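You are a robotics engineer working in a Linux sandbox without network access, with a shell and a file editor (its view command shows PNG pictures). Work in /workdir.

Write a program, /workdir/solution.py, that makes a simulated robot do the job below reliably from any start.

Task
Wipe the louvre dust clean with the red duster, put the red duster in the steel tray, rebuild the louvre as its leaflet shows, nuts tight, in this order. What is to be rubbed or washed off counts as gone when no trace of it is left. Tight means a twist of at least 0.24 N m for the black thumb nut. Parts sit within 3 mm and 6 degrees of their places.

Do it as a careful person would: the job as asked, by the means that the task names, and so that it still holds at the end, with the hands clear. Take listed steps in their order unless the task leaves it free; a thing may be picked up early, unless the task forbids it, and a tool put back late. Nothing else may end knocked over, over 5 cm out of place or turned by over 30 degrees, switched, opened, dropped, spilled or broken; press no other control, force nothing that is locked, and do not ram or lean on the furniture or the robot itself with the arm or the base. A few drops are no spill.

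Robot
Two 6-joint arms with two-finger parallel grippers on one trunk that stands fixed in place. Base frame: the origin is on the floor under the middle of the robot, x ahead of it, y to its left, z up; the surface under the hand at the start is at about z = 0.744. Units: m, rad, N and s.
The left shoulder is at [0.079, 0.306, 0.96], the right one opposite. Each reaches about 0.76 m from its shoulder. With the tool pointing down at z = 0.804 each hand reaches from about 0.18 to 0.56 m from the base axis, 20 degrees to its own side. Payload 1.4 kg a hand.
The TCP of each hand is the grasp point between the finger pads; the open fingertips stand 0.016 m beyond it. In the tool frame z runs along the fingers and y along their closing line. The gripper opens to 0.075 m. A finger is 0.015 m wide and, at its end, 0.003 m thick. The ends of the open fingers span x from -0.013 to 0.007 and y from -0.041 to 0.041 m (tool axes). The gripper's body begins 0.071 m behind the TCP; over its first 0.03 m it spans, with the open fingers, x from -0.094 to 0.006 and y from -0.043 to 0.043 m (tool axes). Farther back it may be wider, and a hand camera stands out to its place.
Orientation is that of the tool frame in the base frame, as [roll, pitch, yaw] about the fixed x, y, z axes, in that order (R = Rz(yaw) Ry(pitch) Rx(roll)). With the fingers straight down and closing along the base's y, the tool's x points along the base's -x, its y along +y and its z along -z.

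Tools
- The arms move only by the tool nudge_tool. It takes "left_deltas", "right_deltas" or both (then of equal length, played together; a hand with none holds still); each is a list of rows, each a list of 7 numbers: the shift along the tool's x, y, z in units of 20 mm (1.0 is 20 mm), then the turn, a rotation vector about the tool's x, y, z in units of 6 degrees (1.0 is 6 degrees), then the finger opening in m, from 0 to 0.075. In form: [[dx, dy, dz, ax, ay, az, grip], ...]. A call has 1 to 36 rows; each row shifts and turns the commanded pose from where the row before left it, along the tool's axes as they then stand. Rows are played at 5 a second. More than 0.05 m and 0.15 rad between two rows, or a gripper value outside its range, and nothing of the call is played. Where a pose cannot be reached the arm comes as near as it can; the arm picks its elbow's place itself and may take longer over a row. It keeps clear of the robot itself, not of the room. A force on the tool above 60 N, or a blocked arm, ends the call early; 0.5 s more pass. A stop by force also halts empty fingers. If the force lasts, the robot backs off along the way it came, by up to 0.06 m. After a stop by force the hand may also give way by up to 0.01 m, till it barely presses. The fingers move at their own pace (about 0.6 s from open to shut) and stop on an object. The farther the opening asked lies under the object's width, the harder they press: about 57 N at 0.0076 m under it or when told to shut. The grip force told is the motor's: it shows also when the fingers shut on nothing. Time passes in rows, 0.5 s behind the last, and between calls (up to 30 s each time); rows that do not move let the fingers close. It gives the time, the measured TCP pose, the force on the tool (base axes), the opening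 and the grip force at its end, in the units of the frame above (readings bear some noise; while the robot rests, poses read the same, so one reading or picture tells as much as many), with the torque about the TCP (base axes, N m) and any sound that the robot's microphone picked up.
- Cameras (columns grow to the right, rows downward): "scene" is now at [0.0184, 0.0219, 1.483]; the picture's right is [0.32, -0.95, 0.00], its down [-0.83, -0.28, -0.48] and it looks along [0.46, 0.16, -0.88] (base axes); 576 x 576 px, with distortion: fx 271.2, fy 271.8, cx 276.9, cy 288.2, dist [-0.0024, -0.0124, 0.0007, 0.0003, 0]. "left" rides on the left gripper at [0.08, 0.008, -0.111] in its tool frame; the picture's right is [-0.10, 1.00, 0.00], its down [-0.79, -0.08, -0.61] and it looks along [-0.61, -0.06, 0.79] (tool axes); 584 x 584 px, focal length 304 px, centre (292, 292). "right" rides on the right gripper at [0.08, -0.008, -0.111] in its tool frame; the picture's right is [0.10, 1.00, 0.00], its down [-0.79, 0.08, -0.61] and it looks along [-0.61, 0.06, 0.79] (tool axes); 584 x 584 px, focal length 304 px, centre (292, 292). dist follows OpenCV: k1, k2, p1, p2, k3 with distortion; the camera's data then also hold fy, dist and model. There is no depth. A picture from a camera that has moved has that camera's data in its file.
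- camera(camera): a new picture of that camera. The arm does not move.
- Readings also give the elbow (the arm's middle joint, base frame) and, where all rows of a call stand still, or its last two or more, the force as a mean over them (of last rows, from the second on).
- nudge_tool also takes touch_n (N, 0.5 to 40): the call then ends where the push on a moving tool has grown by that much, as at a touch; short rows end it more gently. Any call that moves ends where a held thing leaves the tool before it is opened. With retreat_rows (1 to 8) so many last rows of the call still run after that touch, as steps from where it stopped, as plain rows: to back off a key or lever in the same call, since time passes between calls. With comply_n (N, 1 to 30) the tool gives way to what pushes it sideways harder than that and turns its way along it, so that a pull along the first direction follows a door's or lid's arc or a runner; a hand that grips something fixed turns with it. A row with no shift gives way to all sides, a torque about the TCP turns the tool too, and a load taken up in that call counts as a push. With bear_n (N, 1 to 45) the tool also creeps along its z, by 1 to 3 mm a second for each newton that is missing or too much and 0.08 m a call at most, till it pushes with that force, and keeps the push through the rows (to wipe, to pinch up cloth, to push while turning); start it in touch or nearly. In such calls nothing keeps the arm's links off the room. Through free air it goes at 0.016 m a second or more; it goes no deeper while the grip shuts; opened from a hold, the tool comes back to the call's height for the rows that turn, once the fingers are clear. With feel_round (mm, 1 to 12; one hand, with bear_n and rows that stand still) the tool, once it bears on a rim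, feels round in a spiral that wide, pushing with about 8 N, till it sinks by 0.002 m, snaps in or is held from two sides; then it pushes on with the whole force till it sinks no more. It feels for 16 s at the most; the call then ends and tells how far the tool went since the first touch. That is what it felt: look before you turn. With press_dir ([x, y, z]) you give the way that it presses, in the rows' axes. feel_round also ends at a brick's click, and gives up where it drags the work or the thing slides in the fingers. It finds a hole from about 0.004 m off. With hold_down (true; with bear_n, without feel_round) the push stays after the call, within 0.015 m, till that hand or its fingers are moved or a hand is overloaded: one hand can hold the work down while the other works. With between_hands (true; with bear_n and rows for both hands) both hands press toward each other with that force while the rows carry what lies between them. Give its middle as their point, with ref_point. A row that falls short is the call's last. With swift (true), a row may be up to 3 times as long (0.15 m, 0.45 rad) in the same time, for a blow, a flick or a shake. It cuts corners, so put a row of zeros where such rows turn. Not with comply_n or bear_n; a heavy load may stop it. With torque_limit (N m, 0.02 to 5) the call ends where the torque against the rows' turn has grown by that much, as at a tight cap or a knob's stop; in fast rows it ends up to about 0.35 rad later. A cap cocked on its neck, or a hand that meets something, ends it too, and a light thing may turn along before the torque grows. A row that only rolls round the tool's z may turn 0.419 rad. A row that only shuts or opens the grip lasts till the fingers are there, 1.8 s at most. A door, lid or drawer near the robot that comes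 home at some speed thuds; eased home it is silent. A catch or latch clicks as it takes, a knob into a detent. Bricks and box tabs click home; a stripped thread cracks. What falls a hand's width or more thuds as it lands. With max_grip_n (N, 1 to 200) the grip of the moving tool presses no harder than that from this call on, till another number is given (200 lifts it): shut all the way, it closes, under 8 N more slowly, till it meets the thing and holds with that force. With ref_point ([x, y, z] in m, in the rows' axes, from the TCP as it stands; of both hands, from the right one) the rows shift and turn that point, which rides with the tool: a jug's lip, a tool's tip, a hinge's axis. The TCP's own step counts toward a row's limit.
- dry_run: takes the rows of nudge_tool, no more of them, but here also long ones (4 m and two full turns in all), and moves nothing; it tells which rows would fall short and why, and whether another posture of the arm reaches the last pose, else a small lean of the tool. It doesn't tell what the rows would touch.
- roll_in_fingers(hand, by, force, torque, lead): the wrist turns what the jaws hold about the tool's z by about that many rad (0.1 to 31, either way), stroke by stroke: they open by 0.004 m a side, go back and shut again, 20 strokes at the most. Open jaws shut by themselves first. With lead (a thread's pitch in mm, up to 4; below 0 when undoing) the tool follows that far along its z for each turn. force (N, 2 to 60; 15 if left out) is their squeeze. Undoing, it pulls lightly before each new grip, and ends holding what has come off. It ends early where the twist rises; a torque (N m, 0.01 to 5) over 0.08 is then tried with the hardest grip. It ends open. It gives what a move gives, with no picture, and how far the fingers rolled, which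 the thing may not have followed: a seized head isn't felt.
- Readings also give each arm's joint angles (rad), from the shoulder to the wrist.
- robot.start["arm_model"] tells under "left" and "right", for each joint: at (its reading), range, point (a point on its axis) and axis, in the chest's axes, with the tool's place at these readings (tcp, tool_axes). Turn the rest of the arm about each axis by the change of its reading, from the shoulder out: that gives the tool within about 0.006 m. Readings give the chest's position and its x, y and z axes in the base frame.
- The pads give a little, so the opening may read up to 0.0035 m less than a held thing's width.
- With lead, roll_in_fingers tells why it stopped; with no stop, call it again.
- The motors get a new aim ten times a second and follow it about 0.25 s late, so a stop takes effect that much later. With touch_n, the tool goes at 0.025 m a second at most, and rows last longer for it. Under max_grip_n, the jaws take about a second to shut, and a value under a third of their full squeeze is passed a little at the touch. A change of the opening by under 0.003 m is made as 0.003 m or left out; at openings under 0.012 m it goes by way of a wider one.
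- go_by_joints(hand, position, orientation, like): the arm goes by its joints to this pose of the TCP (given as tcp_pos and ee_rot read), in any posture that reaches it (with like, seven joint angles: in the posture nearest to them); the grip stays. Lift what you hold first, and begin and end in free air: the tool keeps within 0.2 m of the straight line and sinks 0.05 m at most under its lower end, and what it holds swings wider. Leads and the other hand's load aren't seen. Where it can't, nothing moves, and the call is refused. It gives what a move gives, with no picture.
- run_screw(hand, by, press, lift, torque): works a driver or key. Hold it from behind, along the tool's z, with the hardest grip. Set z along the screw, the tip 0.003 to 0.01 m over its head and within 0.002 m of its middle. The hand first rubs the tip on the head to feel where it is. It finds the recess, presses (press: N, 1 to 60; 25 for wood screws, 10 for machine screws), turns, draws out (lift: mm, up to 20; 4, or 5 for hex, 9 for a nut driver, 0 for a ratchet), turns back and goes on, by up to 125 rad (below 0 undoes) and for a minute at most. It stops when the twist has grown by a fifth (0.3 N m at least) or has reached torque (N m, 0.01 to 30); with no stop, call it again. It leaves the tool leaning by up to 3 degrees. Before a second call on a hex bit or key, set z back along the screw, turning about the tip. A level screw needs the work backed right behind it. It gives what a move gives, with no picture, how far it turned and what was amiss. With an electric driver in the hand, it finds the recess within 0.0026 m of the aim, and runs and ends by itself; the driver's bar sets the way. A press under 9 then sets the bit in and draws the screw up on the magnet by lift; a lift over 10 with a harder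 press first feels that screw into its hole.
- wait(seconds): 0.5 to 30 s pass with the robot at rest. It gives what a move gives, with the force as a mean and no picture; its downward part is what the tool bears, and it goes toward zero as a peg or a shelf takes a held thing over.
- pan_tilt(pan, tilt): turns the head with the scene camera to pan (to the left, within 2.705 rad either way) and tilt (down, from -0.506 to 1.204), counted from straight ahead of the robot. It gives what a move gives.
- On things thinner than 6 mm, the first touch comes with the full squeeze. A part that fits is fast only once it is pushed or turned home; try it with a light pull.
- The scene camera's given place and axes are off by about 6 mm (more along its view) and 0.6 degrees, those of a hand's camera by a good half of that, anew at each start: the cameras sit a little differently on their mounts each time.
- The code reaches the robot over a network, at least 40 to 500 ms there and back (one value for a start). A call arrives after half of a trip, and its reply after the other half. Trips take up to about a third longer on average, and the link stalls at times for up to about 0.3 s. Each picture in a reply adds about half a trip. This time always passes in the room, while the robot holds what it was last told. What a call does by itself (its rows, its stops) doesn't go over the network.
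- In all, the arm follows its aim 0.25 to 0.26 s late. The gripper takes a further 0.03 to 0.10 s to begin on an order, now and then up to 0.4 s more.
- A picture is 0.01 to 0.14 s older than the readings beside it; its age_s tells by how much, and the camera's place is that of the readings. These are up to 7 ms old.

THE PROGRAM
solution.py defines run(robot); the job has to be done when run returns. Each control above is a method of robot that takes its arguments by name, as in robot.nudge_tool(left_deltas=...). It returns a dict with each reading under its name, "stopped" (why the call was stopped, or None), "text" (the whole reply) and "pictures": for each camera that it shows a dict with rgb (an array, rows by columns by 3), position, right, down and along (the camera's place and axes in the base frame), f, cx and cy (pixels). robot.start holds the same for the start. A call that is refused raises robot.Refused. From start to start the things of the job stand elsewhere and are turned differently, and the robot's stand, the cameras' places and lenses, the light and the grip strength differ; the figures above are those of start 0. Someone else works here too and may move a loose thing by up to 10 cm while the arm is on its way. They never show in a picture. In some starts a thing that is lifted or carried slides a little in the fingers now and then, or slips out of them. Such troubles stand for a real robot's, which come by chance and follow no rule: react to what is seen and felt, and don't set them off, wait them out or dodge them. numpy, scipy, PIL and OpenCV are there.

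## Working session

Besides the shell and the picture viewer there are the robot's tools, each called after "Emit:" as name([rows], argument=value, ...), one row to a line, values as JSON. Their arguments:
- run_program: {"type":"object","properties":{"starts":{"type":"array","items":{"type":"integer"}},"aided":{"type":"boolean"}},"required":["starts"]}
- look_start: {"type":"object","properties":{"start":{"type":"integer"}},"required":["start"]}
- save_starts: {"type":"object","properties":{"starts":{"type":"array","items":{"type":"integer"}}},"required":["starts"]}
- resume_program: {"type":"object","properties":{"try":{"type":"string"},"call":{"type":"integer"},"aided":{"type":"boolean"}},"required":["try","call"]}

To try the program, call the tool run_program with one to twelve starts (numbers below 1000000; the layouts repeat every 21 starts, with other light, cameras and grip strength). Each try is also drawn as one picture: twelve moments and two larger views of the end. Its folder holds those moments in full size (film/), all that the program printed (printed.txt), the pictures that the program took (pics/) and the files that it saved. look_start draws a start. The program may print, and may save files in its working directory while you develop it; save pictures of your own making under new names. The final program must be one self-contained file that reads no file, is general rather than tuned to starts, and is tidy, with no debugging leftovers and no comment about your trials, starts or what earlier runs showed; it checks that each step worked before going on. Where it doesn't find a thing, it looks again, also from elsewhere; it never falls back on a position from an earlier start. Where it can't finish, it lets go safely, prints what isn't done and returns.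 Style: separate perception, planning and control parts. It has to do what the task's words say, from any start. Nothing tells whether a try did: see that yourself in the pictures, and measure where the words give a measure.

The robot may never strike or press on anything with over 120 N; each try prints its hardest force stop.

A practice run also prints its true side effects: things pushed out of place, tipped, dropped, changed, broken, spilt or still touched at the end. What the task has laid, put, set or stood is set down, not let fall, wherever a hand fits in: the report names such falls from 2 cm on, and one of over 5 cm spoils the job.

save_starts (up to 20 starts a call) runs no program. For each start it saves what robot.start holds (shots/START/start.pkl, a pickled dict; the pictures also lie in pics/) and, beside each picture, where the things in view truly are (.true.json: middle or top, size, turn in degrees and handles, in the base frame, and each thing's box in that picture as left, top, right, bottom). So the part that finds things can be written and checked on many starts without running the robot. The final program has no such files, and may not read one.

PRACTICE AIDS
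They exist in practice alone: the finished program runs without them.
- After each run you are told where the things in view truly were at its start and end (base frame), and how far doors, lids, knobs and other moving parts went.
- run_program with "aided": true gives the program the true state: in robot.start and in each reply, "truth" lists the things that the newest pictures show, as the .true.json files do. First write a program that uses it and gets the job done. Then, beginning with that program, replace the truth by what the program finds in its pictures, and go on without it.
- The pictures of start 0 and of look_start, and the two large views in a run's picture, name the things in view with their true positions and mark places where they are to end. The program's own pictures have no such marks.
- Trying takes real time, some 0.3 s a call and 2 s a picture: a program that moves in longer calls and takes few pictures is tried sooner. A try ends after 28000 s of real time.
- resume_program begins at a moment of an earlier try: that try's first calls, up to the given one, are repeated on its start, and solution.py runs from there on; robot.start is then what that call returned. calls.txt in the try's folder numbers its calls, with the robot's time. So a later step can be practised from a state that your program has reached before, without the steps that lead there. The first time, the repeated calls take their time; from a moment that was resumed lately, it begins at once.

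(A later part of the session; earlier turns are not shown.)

View /workdir/v/a.png

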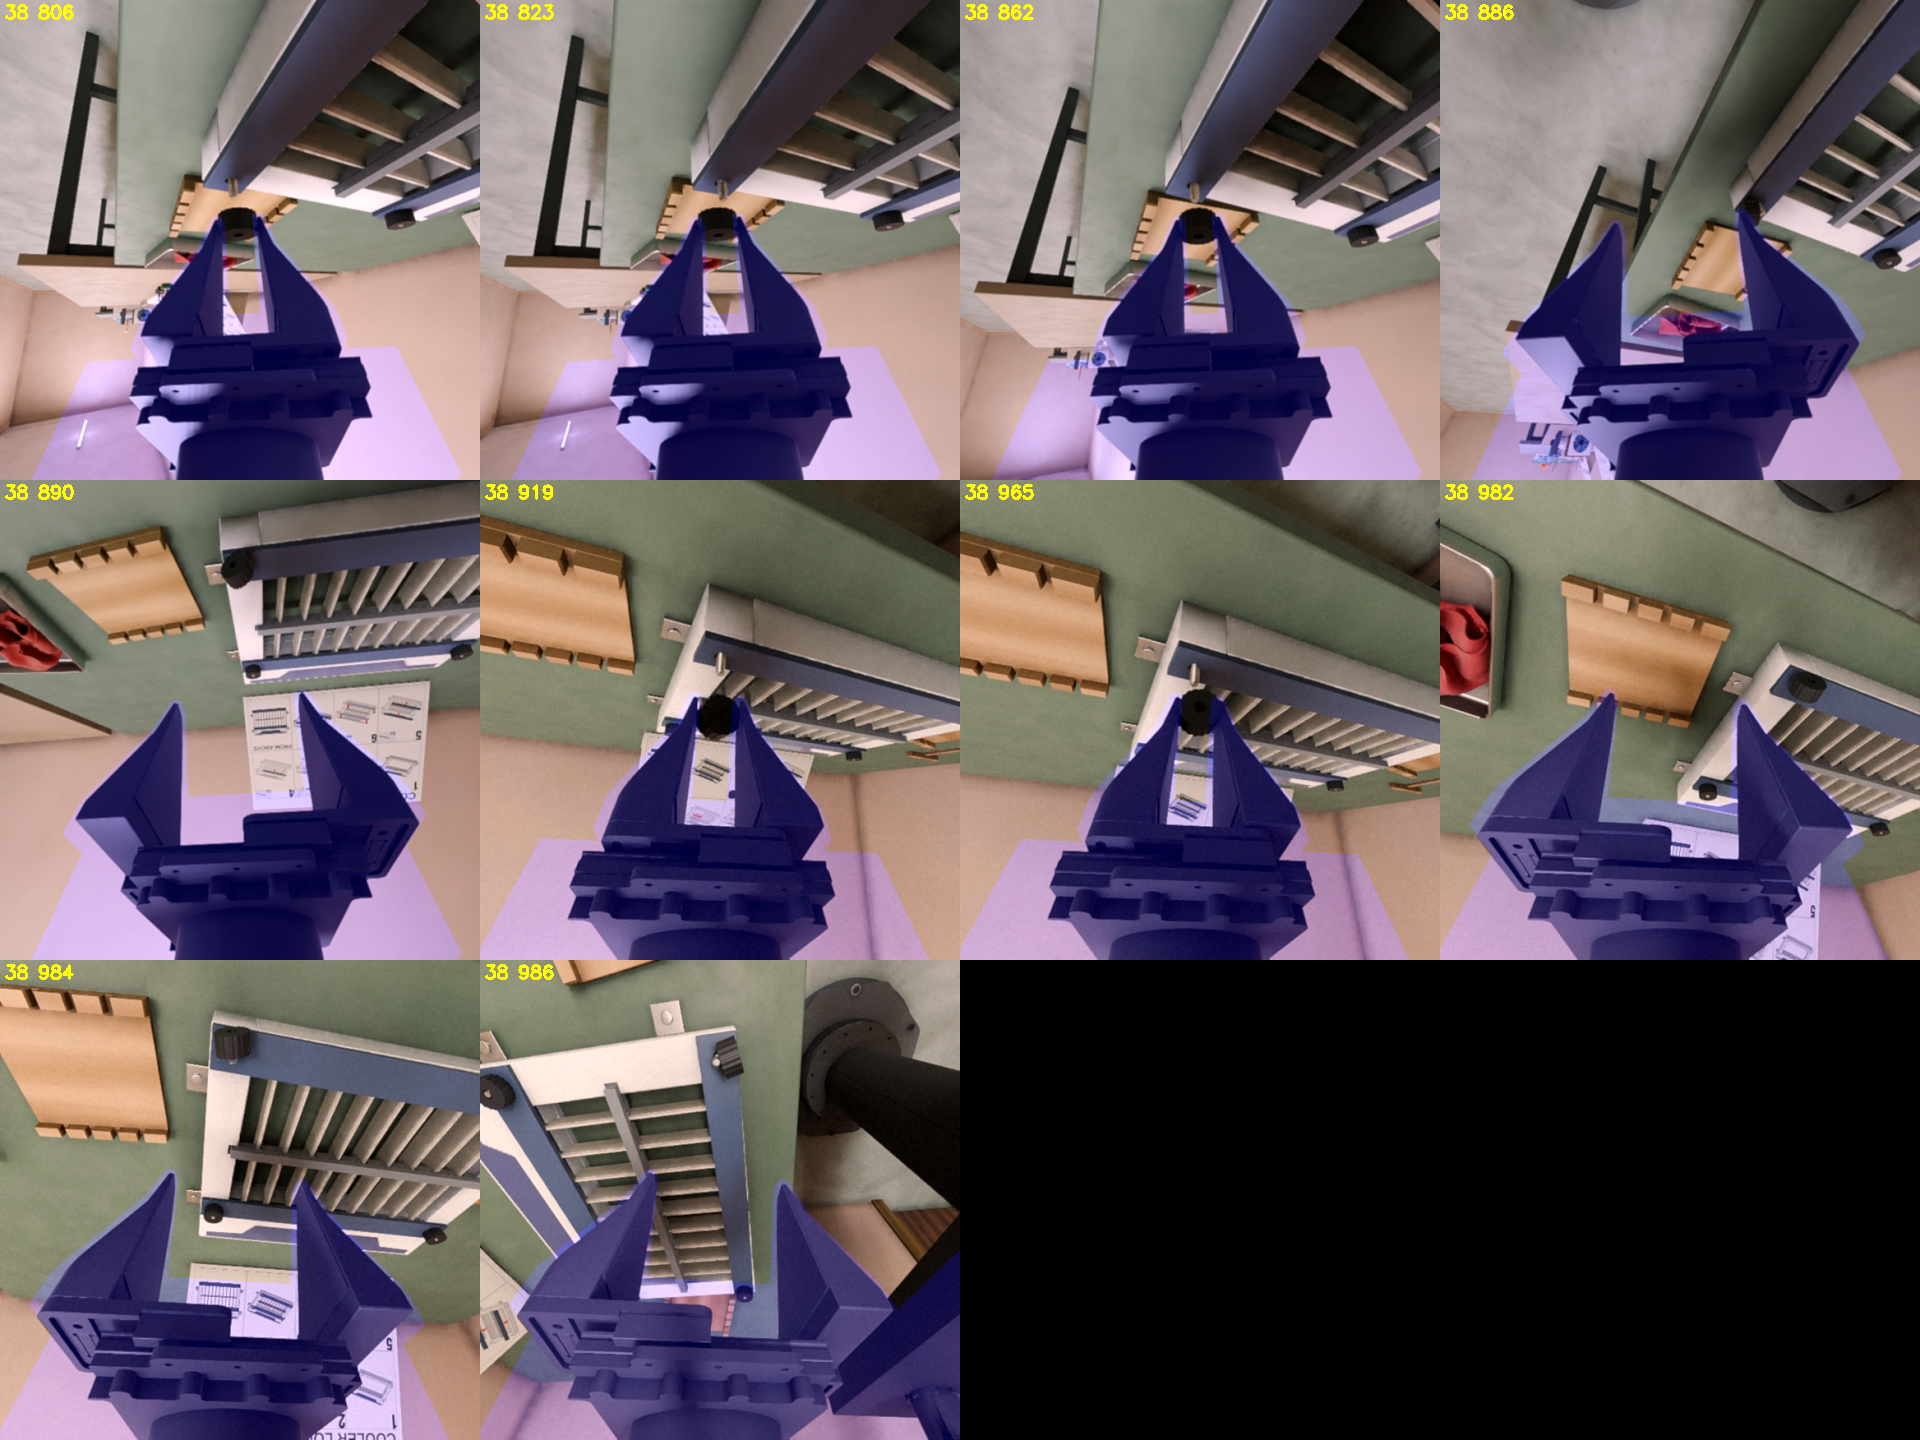

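```bash
cd /workdir && cat dev/t47.py; cat dev/dv.py; ./stp 039 'nut [0-9]' | head -5 | cut -c1-600; grep -n "def held_place" -A 42 src/*.py | cut -d- -f3-
```

```text
"""t47 run n u v: why a nut is missed"""
from dv import *
run=sys.argv[1];d=data(run);S=SEARCHES[NUT];ims=[]
for n in eval('['+sys.argv[2]+']'):
    r=[x for x in d['pics'] if x['n']==n][0];room=room_at(d,r);p=getpic(run,r).without(room.all_but(NUT));c=np.array([float(sys.argv[3]),float(sys.argv[4]),-23])*MM
    R=S.rough_places(p,room.area_round(c,.1),10);print(n,'rough',[(place_of(x)[:2]*1e3).round() for x in R])
    f=S.fit(p,min(R+[pose(c+[.003,0,0])],key=lambda x:norm(place_of(x)-c)));ring=along_edges(ring_of(rectangle(*S.around[0])),3*MM)[0]-NUT.size[2]*UP
    print(' fit',f.matched,f.seen,f.total,(place_of(f.place)*1e3).round(),'green',p.share_of('table',apply(f.place,ring)),[p.share_of('black',q) for q in np.split(apply(f.place,NUT.top()),4)],S.holds(f))
    x,y=p.project(c).astype(int).clip(60,520);ims+=[cv2.resize(o[y-60:y+60,x-60:x+60],(300,300)) for o in (canvas(p,blind=True),np.dstack([p.tone('black')*255]*3).astype(np.uint8))]
    print(' rgb',p.read(p.rgb,p.project(apply(f.place,NUT.top()))).mean(0),'table',np.median(p.read(p.rgb,p.project(apply(f.place,ring))),0))
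sheet(ims,'a',4)
import subprocess,sys,pickle,glob,json,time
subprocess.run([sys.executable,'/workdir/dev/build.py','lib'])
from lib import *
from snaps import sheet,load
np.set_printoptions(precision=2,suppress=True,linewidth=200)
def shot(i):
    s=pickle.load(open(f'/workdir/shots/{i}/start.pkl','rb'));T={}
    for f in glob.glob(f'/workdir/shots/{i}/pics/*.true.json'):
        d=json.load(open(f))
        for t in (d if isinstance(d,list) else d.get('things',d)): T[(t['name'],tuple(t.get('centre') or t['top']))]=t
    s['truth']=list(T.values());return s
def true_frame(truth):
    d=[t for t in truth if t['name']=='louvre dust']
    if not d: return None
    d=d[0];return flat_pose(*d['centre'],wrap((d['yaw']+90)*DEG,np.pi))@pose([-0.135,0,-0.0005])
def dots(img,pic,points,col=(255,0,0),sc=1,r=12):
    for u,v in pic.project(points):
        if abs(u)<2000 and abs(v)<2000: cv2.circle(img,(int(((u+.5)*sc-.5)*16),int(((v+.5)*sc-.5)*16)),r,col,-1,cv2.LINE_AA,4)
    return img
def canvas(pic,sc=1,blind=False):
    o=np.clip(pic.raw,0,255)
    if blind: o=o+(pic.blind[...,None]>0)*np.array([0,0,60])
    return cv2.resize(np.clip(o,0,255).astype(np.uint8),None,fx=sc,fy=sc,interpolation=cv2.INTER_CUBIC)
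def show_fit(img,f,col=(255,0,0),sc=1):
    P=apply(f.pivot,f.points);return dots(img,f.picture,P[f.picture.shows(P)],col,sc)
from PIL import Image
def rawpic(run,n):
    d=json.load(open(f'/workdir/runs/{run}/pics/{n}.json'));d['rgb']=np.array(Image.open(f'/workdir/runs/{run}/pics/{n}.png').convert('RGB'));return d
rd=lambda r,h:pose(r[h+'_tcp_pos'],Rotation.from_euler('xyz',r[h+'_ee_rot']).as_matrix())
def wires(img,pic,lines,col=(255,0,0),sc=1):
    for L in lines: cv2.polylines(img,[(((pic.project(np.array(L))+.5)*sc-.5)*16).astype(np.int32)],False,col,1,cv2.LINE_AA,4)
    return img
def boxlines(b):
    c=b.corners();return [c[[i,j]] for i in range(8) for j in range(i+1,8) if bin(i^j).count('1')==1]
def rundir(run): return glob.glob(f'/workdir/runs/{run}')[0].split('/')[-1]
def data(run):
    d=pickle.load(open(f'/workdir/runs/{rundir(run)}/data.pkl','rb'))
    fs=[f.split('/')[-1][:-4] for f in glob.glob(f'/workdir/runs/{rundir(run)}/pics/*.png')];fs=sorted((f for f in fs if int(f.split('_')[0])),key=lambda f:int(f.split('_')[0]))
    live=[r for r in d['pics'] if r['n']]
    fs=fs[-len(live):]
    for r,f in zip(live,fs): r['file']=f
    d['pics']=[r for r in live if 'file' in r];return d
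def getpic(run,rec):
    p=Picture(rawpic(rundir(run),rec['file']));p.camera=rec['camera'];p.blind=np.unpackbits(rec['blind'])[:np.prod(rec['shape'])].reshape(rec['shape']);p.balance(rec['white']);return p
def label(o,t): cv2.putText(o,str(t),(4,18),0,0.6,(255,255,0),2);return o
def state(run,n):
    import lib
    class U(pickle.Unpickler):
        def persistent_load(s,k): return None if k=='ROBOT' else eval(k,vars(lib))
    return U(open(f'/workdir/runs/{rundir(run)}/state{n}.pkl','rb')).load()[0]
PARTS={p.name:p for p in (VANE,BAR,STRIP,NUT,TRAY,DUSTER)}
def room_at(d,r):
    room=Room(d['base']);room.table=d['table']
    for m,h in d['leaflet']: b=Box(m,2*h);b.middle=m;room.leaflet.append(b)
    for n,T,f in r['things']:
        t=Thing(PARTS[n],T,f);room.things.append(t)
    return room
exec(open('/workdir/dev/compat.py').read())
112 HUNT thumb nut [458.2 215.3 -22.5 -0] NO T[157.4 220.4 -30] 0 HUNT thumb nut [520.3 -614.5 -21.2 -0] NO T[157.4 220.4 -30] 0 HUNT thumb nut [287.6 -598.2 -21 0] NO T[157.4 220.4 -30] 0 ! not where it was seen |-0.6 0.7 -1.6 HUNT thumb nut [-157.5 -527.4 -21.3 -0] NO T[157.4 220.4 -30] 0 496 left 0.25 t10 r0 505held + fit 31/31/44 [0 0 0 0 -0.3 0.2] T[86.3 149.8 39] 0 |0.6 -0.1 1.2 in + nut [0.6 0.3 5.2] |0.7 0 2.6 seen [-0.1 0.6] sits + T[88 148.3 18] 0 |0.7 1 0.4 driven + left 160 0 tilt 0 roll 0 1 5 3 0 6 7 6 4 9 7 6 3 3 S 1 T47 seen [-0.1 0.1] sits + T[88 148.3 12] 0 
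112 553 left 0.33 t20 r0 562held + fit 31/31/44 [0 0 0 0 -0.3 -0] T[89 -144.7 36] 0 |0.2 0.8 2.1 in + nut [-0.7 0.6 6] |-0.3 0.5 3.9 seen [-0.2 0.2] sits + T[88.3 -147.6 18] 0 |-0.9 -0.7 0.5 driven + right 160 tilt 5 roll 0 4 6 7 2 -3 5 3 6 5 7 6 10 0 17 -1 T49 seen [0.1 0.5] sits + T[88.3 -147.6 12] 0 
112 ! not where it was seen HUNT thumb nut [143.8 -597.7 -21.1 -0] NO T[88.3 -147.6 12] 0 627 left 0.29 t0 r0 636held + fit 27/27/44 [0 0 0 0 -0.2 0.1] T[88 148.3 12] 0 |0.3 -0.7 0.4 in + nut [0.8 -0.1 4.4] |0.6 -0.6 1.9 seen [-0.3 1.1] sits + T[88 148.3 12] 0 |-0.4 0.8 -0.4 driven + left 120 0 tilt 0 roll 0 5 4 7 4 4 7 4 5 2 3 5 5 1 7 0 5 4 3 16 -13 T47 seen [0.1 -0] sits + T[88 148.3 12] 0 
112 689 left 0.28 t5 r0 699held + fit 30/30/44 [0 0 0 0.2 -0.2 0.2] T[88.3 -147.6 12] 0 |0.3 0.5 1.8 in + nut [-0.6 0.3 5.8] |-0.2 0.4 3.5 seen [0.3 -0.7] sits + T[88.3 -147.6 12] 0 |0.3 -1.4 1.9 driven + left 160 tilt 5 roll 0 4 8 11 4 7 2 5 4 2 5 1 5 3 28 -6 T48 seen [0.1 1.3] sits + T[88.3 -147.6 12] 0 
115 517 left 0.34 t20 r0 527held + fit 27/27/44 [0 0.1 0 1.3 0 -0] T[101.9 298 -30] 0 |0.5 0.4 1.8 in + nut [0.7 0.2 5.9] |0.9 0.5 2.4 seen [-0.3 0.7] sits + T[101.9 298 -30] 0 |-0.8 -0.8 -1.6 driven + left 160 0 tilt 10 roll 0 5 5 -2 1 0 3 4 -1 4 9 10 8 -3 1 S -18 T54 seen [0.1 0.5] sits + T[101.9 298 -30] 0 
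src/50_finding.py:267:def held_place(picture, part, place, pads, tones):
    """Where a part is seen in the fingers, or None. It may have slid, and a wide part shows if it has pivoted too."""
    if part is NUT:
        fit = Fit(picture, NUT, place, spread((0.3, 0.7, 0.1), (2.5, 0.4, 0.7)), tones=tones)
        return fit.place if fit.share > 0.45 + 45 * norm(fit.motion[3:]) else None
    results = []
    for pitch in (0, 4, -4, 8, -8):
        doubt = spread((0.3, 1.5 if pitch else 0.7, 0.1), (0.8, 0.4, 0.7))
        fit = Fit(picture, part, pads @ pose(rotation=rot_about(1, pitch * DEG)) @ inv(pads) @ place, doubt, tones=tones)
        guess, plainness = by_ends([picture], part, fit.place, tones, 0.04)
        has_end = picture.shows(ends_of(part, np.array([fit.place, guess])[:1 + (plainness > 0.45)])).any()
        fit = Fit(picture, part, guess if has_end else fit.place, doubt / 2, tones=tones)
        results.append((fit.share + 0.3 * plainness - 0.04 * abs(pitch), fit, plainness))
        if results[0][1].share > 0.7 or part is not STRIP:
            break
    _, fit, plainness = max(results, key=lambda result: result[0])
    lacks_end = plainness < 0.2 and picture.shows(ends_of(part, fit.place)).any()
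    return fit.place if fit.share > 0.42 and not lacks_end else NoneTraceback (most recent call last):
  File "/workdir/./stp", line 11, in <module>
    print(re.sub(r'== \d+_start','',o).replace('\n',' ').replace('True','+').replace('False','NO').replace('  ',' '))
    ~~~~~^^^^^^^^^^^^^^^^^^^^^^^^^^^^^^^^^^^^^^^^^^^^^^^^^^^^^^^^^^^^^^^^^^^^^^^^^^^^^^^^^^^^^^^^^^^^^^^^^^^^^^^^^^^^
BrokenPipeError: [Errno 32] Broken pipe
```

```bash
cd /workdir/dev && ls ../runs | cut -c1-3 | sort -u | tr '\n' ' '; cat > t53.py <<'E'
import glob,re,sys,numpy as np
num=lambda s:[float(x) for x in re.findall(r'-?\d+\.?\d*',s)]
R=[]
for f in sorted(glob.glob('/workdir/keep/03[139]*/log.txt')+glob.glob('/workdir/keep/04*/log.txt')):
    g=h=None;ps=[]
    for l in open(f):
        m=re.match(r'\[(\d+)\] +(.*)',l)
        if not m: continue
        n,t=int(m[1]),re.sub(' +',' ',m[2])
        if t.startswith('grasp'): g=(t.split()[1][0],num(t.split('->')[1]))
        if t.startswith('held'): h=(n,t);ps=[]
        if t.startswith('press'): ps.append(num(t))
        if re.match('in \w+ nut',t): R.append((f.split('/')[3],h[0],g,'True' in t,len(ps),ps,h[1].split("['")[0][5:],num(t)))
if __name__=='__main__':
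    print(len(R),'first',sum(r[4]==1 and r[3] for r in R),'comb',sum(r[4]==2 and r[3] for r in R),'caught',sum(r[4]>2 and r[3] for r in R),'no',sum(not r[3] for r in R))
    for t in range(0,45,5): q=[r for r in R if r[2][1][4]==t];print(t,len(q),sum(r[4]==1 and r[3] for r in q),sum(not r[3] for r in q))
    for r in R:
        if not r[3] or r[4]>2: print(r[0],r[1],r[2][0],np.round(r[2][1])[[0,1,3,4]],r[3],r[5][:2],r[7],r[6])
E
python t53.py
```

```text
002 003 004 005 006 007 008 009 010 011 012 013 014 015 016 017 018 019 020 021 022 023 024 025 026 027 031 032 033 034 035 036 037 038 039 181 first 99 comb 42 caught 3 no 37
0 6 6 0
5 8 6 0
10 61 42 7
15 15 10 3
20 20 6 7
25 17 7 3
30 21 11 6
35 26 9 7
40 7 2 4
031_start100 563 l [-90. 145.  60.  20.] False [[1.3, 0.6, 8.4, 14.0], [1.0, 0.8, 8.4, 15.6]] [-0.3, -1.1, 12.6] True fit 25/26/44 [ 0. -0.2 0. -0. 0.2 0.1] 
031_start100 653 l [ -89. -147.  -45.   10.] False [[1.0, -0.5, 8.6, 7.9], [0.1, 0.2, 8.5, 11.2]] [-1.7, 0.4, 12.9] True fit 27/27/44 [ 0. 0. 0. -0. 0.1 -0.1] 
031_start34 698 l [ -89. -141.  -75.   40.] False [[1.8, -2.7, 6.0, 1.3], [-1.2, 0.1, -1.7, -0.9]] [-7.1, -0.8, 2.3] True fit 28/33/44 [ 0. -0.3 0. 3.4 -0.3 1.5] 
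031_start34 712 l [ -89. -141.  -75.   40.] False [[0.8, -2.0, 6.6, 2.2], [-2.3, 1.3, -2.1, -1.0]] [-9.8, -1.2, 1.9] True fit 21/33/44 [ 0. -0.2 0. -1. -0.1 0.4] 
031_start47 567 l [-89. 147.  45.  10.] True [[-0.6, 0.5, 7.1, 10.0], [0.4, -0.8, 6.8, 11.4]] [-0.7, -0.2, 11.2] True fit 23/28/44 [ 0. 0.1 0. 0.1 0. -0.2] 
031_start47 642 l [ -88. -145.  -75.   15.] False [[-0.9, 0.8, 7.5, 15.3], [-0.5, -0.3, 7.7, 11.9]] [0.4, -0.2, 13.0] True fit 33/33/44 [-0. 0.2 -0. 1.9 -0.1 -0.4] 
031_start47 656 l [ -88. -145.  -75.   15.] False [[-0.3, -0.2, 7.6, 12.9], [-0.2, -0.1, 7.4, 14.1]] [1.4, 0.6, 13.4] True fit 33/33/44 [-0. 0.1 0. 0.3 0. -0.2] 
031_start76 932 l [ -89. -142.  -75.   35.] False [[1.9, -1.9, 6.5, 0.5], [0.3, -2.0, 6.6, 5.2]] [0.7, -1.6, 14.0] True fit 34/34/44 [ 0. -0.3 0. 2.7 0. 1. ] 
033_start116 603 l [ -91. -142.  -60.   40.] False [[6.6, -4.9, 8.7, 9.2], [5.2, -3.6, 2.9, 1.4]] [9.8, 10.2, 7.0] True fit 31/31/44 [0. 0.1 0. 3.5 0.1 0.3] 
033_start116 616 l [ -91. -142.  -60.   40.] False [[5.6, -5.2, 8.7, 7.0], [6.1, -5.4, 4.2, 1.5]] [11.7, 8.3, 8.5] True fit 30/30/44 [ 0. 0.1 -0. 0.6 0. -0.1] 
033_start116 646 l [ -90. -144.  -60.   25.] False [[0.4, -0.2, 8.5, 9.7], [-0.1, -1.0, 8.8, 11.9]] [-0.2, -1.2, 13.2] True fit 28/28/44 [-0. 0.1 0. 1.6 0. -0.1] 
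033_start119 594 l [ -92. -144.  -45.   35.] False [[0.7, -0.3, 7.9, 19.5], [1.0, -0.8, 8.1, 19.6]] [0.9, -0.9, 12.9] True fit 34/34/44 [ 0. 0.1 -0. 0.9 0.1 -0.2] 
033_start120 490 l [  84. -143.  -60.   30.] False [[0.2, 0.2, 8.2, 4.4], [0.1, -0.0, 8.6, 1.6]] [-0.8, -0.6, 14.8] True fit 32/32/44 [-0. 0.3 0. 1.5 -0.3 -0.2] 
033_start120 508 l [  84. -143.  -60.   30.] False [[-0.2, 0.1, 7.0, 4.9], [0.9, -2.7, 8.3, 1.8]] [1.3, -0.4, 12.9] True fit 33/33/44 [-0. 0.1 -0. 0.5 -0.2 -0.1] 
033_start120 601 r [-90. 143.  60.  30.] True [[0.3, -0.2, 7.3, 5.4], [1.3, -0.2, 7.6, 5.6]] [0.5, -0.4, 11.9] True fit 33/34/44 [ 0. -0.4 0. -0.4 0.1 0.7] 
033_start124 492 l [  85. -147.  -30.   10.] False [[0.4, 0.3, 7.9, 9.0], [-0.7, -1.2, 8.1, 6.7]] [-0.1, -3.2, 12.4] True fit 25/27/44 [ 0. 0.2 -0. 2.1 -0. -0.5] 
033_start124 512 l [  85. -147.  -30.   10.] False [[-0.9, 0.1, 7.4, 4.9], [1.0, -0.2, 7.4, 6.5]] [-1.5, -1.4, 11.7] True fit 26/26/44 [ 0. 0.1 0. 0.6 0.1 -0.5] 
033_start124 665 l [ -89. -144.  -75.   25.] False [[-0.2, 0.7, 7.8, 12.7], [0.2, -0.3, 7.4, 12.6]] [1.4, 0.5, 13.3] True fit 31/31/44 [ 0. 0.5 0. 3.5 0. -0.6] 
033_start127 586 l [-92. 144.  45.  30.] False [[4.3, 2.2, 7.9, 9.1], [2.9, 0.7, 7.8, 13.1]] [1.4, -2.0, 14.7] True fit 32/32/44 [ 0. 0.3 0. 2.7 -0.2 -0.1] 
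033_start127 606 l [-92. 144.  45.  30.] False [[0.7, 0.9, 8.3, 14.2], [0.9, -0.7, 6.6, 12.3]] [2.8, -1.0, 12.6] True fit 18/30/44 [-0. 0.4 -0. 1.7 -0.1 -0.1] 
033_start127 641 l [-91. 145.  45.  25.] False [[-0.0, -0.1, 7.6, 13.4], [0.7, -1.7, 5.4, 0.9]] [0.5, -0.9, 10.6] True fit 30/30/44 [-0. 0. -0. 1.7 -0.1 0.2] 
033_start131 791 l [ -89. -146.  -60.   15.] False [[0.9, 0.2, 7.3, 10.5], [-0.2, -0.7, 8.1, 11.3]] [0.3, 0.4, 14.1] True fit 30/30/44 [ 0. 0.1 0. 1.2 0.1 -0.3] 
039_start115 644 l [-93. 147.  15.  30.] False [[1.6, 0.8, 7.1, 9.8], [7.4, 3.0, 8.1, 6.0]] [0.7, -1.0, 13.0] True fit 30/30/44 [ 0. 0.2 -0. 3.5 0.1 -0. ] 
039_start117 733 l [-90. 150. -30.  10.] False [[-0.9, 1.1, 6.9, 9.2], [0.2, -0.2, 6.9, 7.9]] [-1.0, 0.2, 11.4] True fit 29/29/44 [-0. -0.1 -0. -0.9 -0.4 0.3] 
039_start117 805 l [ -91. -143.  -60.   35.] False [[1.5, -2.4, 6.4, 0.7], [1.0, 1.6, 6.8, 1.9]] [1.0, 0.2, 14.6] True fit 32/35/44 [-0. -0.5 -0. 2.2 -0.4 1.4] 
039_start134 494 l [ 83. 147.  15.  20.] False [[-0.5, -0.2, 6.5, 6.4], [1.3, -1.4, 6.3, 4.8]] [0.2, -2.8, 11.5] True fit 28/28/44 [0. 0. 0. 3.7 0. 0.4] 
039_start134 508 l [ 83. 147.  15.  20.] False [[1.5, 1.0, 6.6, 5.7], [-1.1, 0.0, 0.2, -1.2]] [-8.1, 8.1, 4.1] True fit 28/28/44 [ 0. 0. 0. 0. -0. 0.] 
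039_start134 538 l [ 85. 148.  15.  10.] False [[-0.4, -0.4, 6.6, 5.6], [0.4, -1.1, 7.1, 4.5]] [-0.1, 0.7, 13.9] True fit 26/30/44 [-0. 0.1 0. -0. 0. -0.1] 
039_start137 512 l [  83. -147.  -15.   20.] False [[2.0, -0.6, 6.6, 4.8], [1.2, -0.5, 6.3, 2.2]] [-0.4, -1.9, 12.7] True fit 30/30/44 [-0. 0.3 -0. 4.3 -0.1 -0.2] 
039_start137 531 l [  83. -147.  -15.   20.] False [[1.6, -1.2, 6.3, 4.3], [0.8, -2.0, 6.3, 6.6]] [0.6, -2.9, 11.2] True fit 30/30/44 [ 0. 0.1 -0. 0.2 -0.1 -0.2] 
039_start137 621 l [-91. 146.  30.  20.] False [[-1.2, -0.1, 6.2, 11.1], [0.7, -0.7, 6.0, 11.6]] [0.3, -1.1, 11.1] True fit 33/34/44 [-0. 0.1 0. 1.6 0.1 -0.2] 
039_start137 637 l [-91. 146.  30.  20.] False [[0.6, 0.4, 5.7, 8.7], [0.5, -0.4, 5.8, 9.2]] [0.8, -1.0, 11.2] True fit 33/34/44 [-0. -0. -0. -0. 0. -0.1] 
039_start138 542 l [ 85. 150. -30.  10.] False [[-0.3, 0.5, 7.0, 4.7], [-0.4, -0.4, 7.0, 5.8]] [-1.8, -0.5, 11.3] True fit 26/30/44 [-0. 0.2 0. -0.3 -0.2 -0.4] 
039_start138 651 r [  82. -150.   15.   30.] False [[3.5, 0.0, 6.2, 2.9], [-1.3, -0.2, -1.9, -1.2]] [-8.7, -2.6, 2.0] True fit 26/33/44 [ 0. -0.2 0. 3.4 0.6 1. ] 
039_start138 806 l [ -91. -143.  -60.   35.] False [[2.0, -4.2, 6.3, 2.0], [2.2, -4.8, 6.3, 1.8]] [1.5, -1.5, 10.6] True fit 32/34/44 [-0. -0.2 -0. 2.8 -0.5 1.1] 
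039_start138 823 l [ -91. -143.  -60.   35.] False [[1.8, -3.5, 5.3, 1.2], [0.5, -3.7, 6.8, 2.5]] [0.2, -3.6, 11.0] True fit 34/34/44 [-0. -0.2 -0. -0.7 -0.1 0.5] 
039_start138 862 l [ -90. -144.  -60.   25.] True [[1.7, -2.2, 6.4, 2.3], [-1.2, -1.8, 7.5, 3.5]] [0.7, -2.5, 11.3] True fit 32/32/44 [-0. 0.4 0. 1.5 -0.4 -0.3] 
039_start138 919 r [ -94. -150.   15.   35.] False [[1.2, 0.3, 8.2, 10.7], [-2.0, -1.5, -0.9, 0.8]] [-5.9, 4.4, 3.1] UNSEEN fit 18/31/44 [-0. -0.2 -0. 2.9 -0.1 0.7] 
039_start138 934 r [ -94. -150.   15.   35.] False [[0.1, 0.1, 8.0, 6.3], [-0.5, -1.3, -1.4, -1.0]] [-5.1, 3.5, 2.5] UNSEEN fit 18/31/44 [-0. -0.1 0. 3.3 -0. 0.7] 
039_start139 602 l [-90. 150. -30.  10.] False [[-0.6, 1.4, 7.5, 8.2], [-0.3, -0.3, 7.6, 8.9]] [-0.5, -0.0, 11.9] True fit 31/31/44 [-0. -0. 0. -1.1 -0. -0.1] /workdir/dev/t53.py:13: SyntaxWarning: invalid escape sequence '\w'
  if re.match('in \w+ nut',t): R.append((f.split('/')[3],h[0],g,'True' in t,len(ps),ps,h[1].split("['")[0][5:],num(t)))
```

```bash
cd /workdir/dev && sed -i "s/re.match('in/re.match(r'in/" t53.py && cat > t54.py <<'E'
from dv import *
from t53 import R
ims=[]
sel=[r for r in R if (not r[3] if sys.argv[1]=='no' else r[3] and r[4]==int(sys.argv[1]))]
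for r in sel[int(sys.argv[2]):int(sys.argv[3])]:
    run,n=r[:2];d=data(run);rec=[x for x in d['pics'] if x['n']==n][0];p=getpic(run,rec)
    s=STUDS[norm(STUDS-np.array(r[2][1][:2])*MM).argmin()];S=5
    o=canvas(p,S);o=(255*(o/255)**0.6).astype(np.uint8)
    for z in (0.006,0.02): dots(o,p,np.c_[s+circle(0.003,count=10),np.full(10,z)],(255,0,0),S,14)
    x,y=(p.project(np.r_[s,0.026])*S).astype(int)
    ims.append(label(o[y-170:y+200,x-160:x+160].copy(),f'{run[-3:]} {n} t{r[2][1][4]:.0f}'))
sheet(ims,'a',6)
E
python t54.py no 19 37; grep -n "STUD" ../src/20*.py
```

```text
10:STUDS = np.array([(87.5, 148.5), (87.5, -148.5), (-87.5, 148.5), (-87.5, -148.5)]) * MM
11:STUD_TOP = 20 * MM
165:STUD_BLOCKS = [Box(pose([u, v, STUD_TOP]), (0.006, 0.006, STUD_TOP)) for u, v in STUDS]
```

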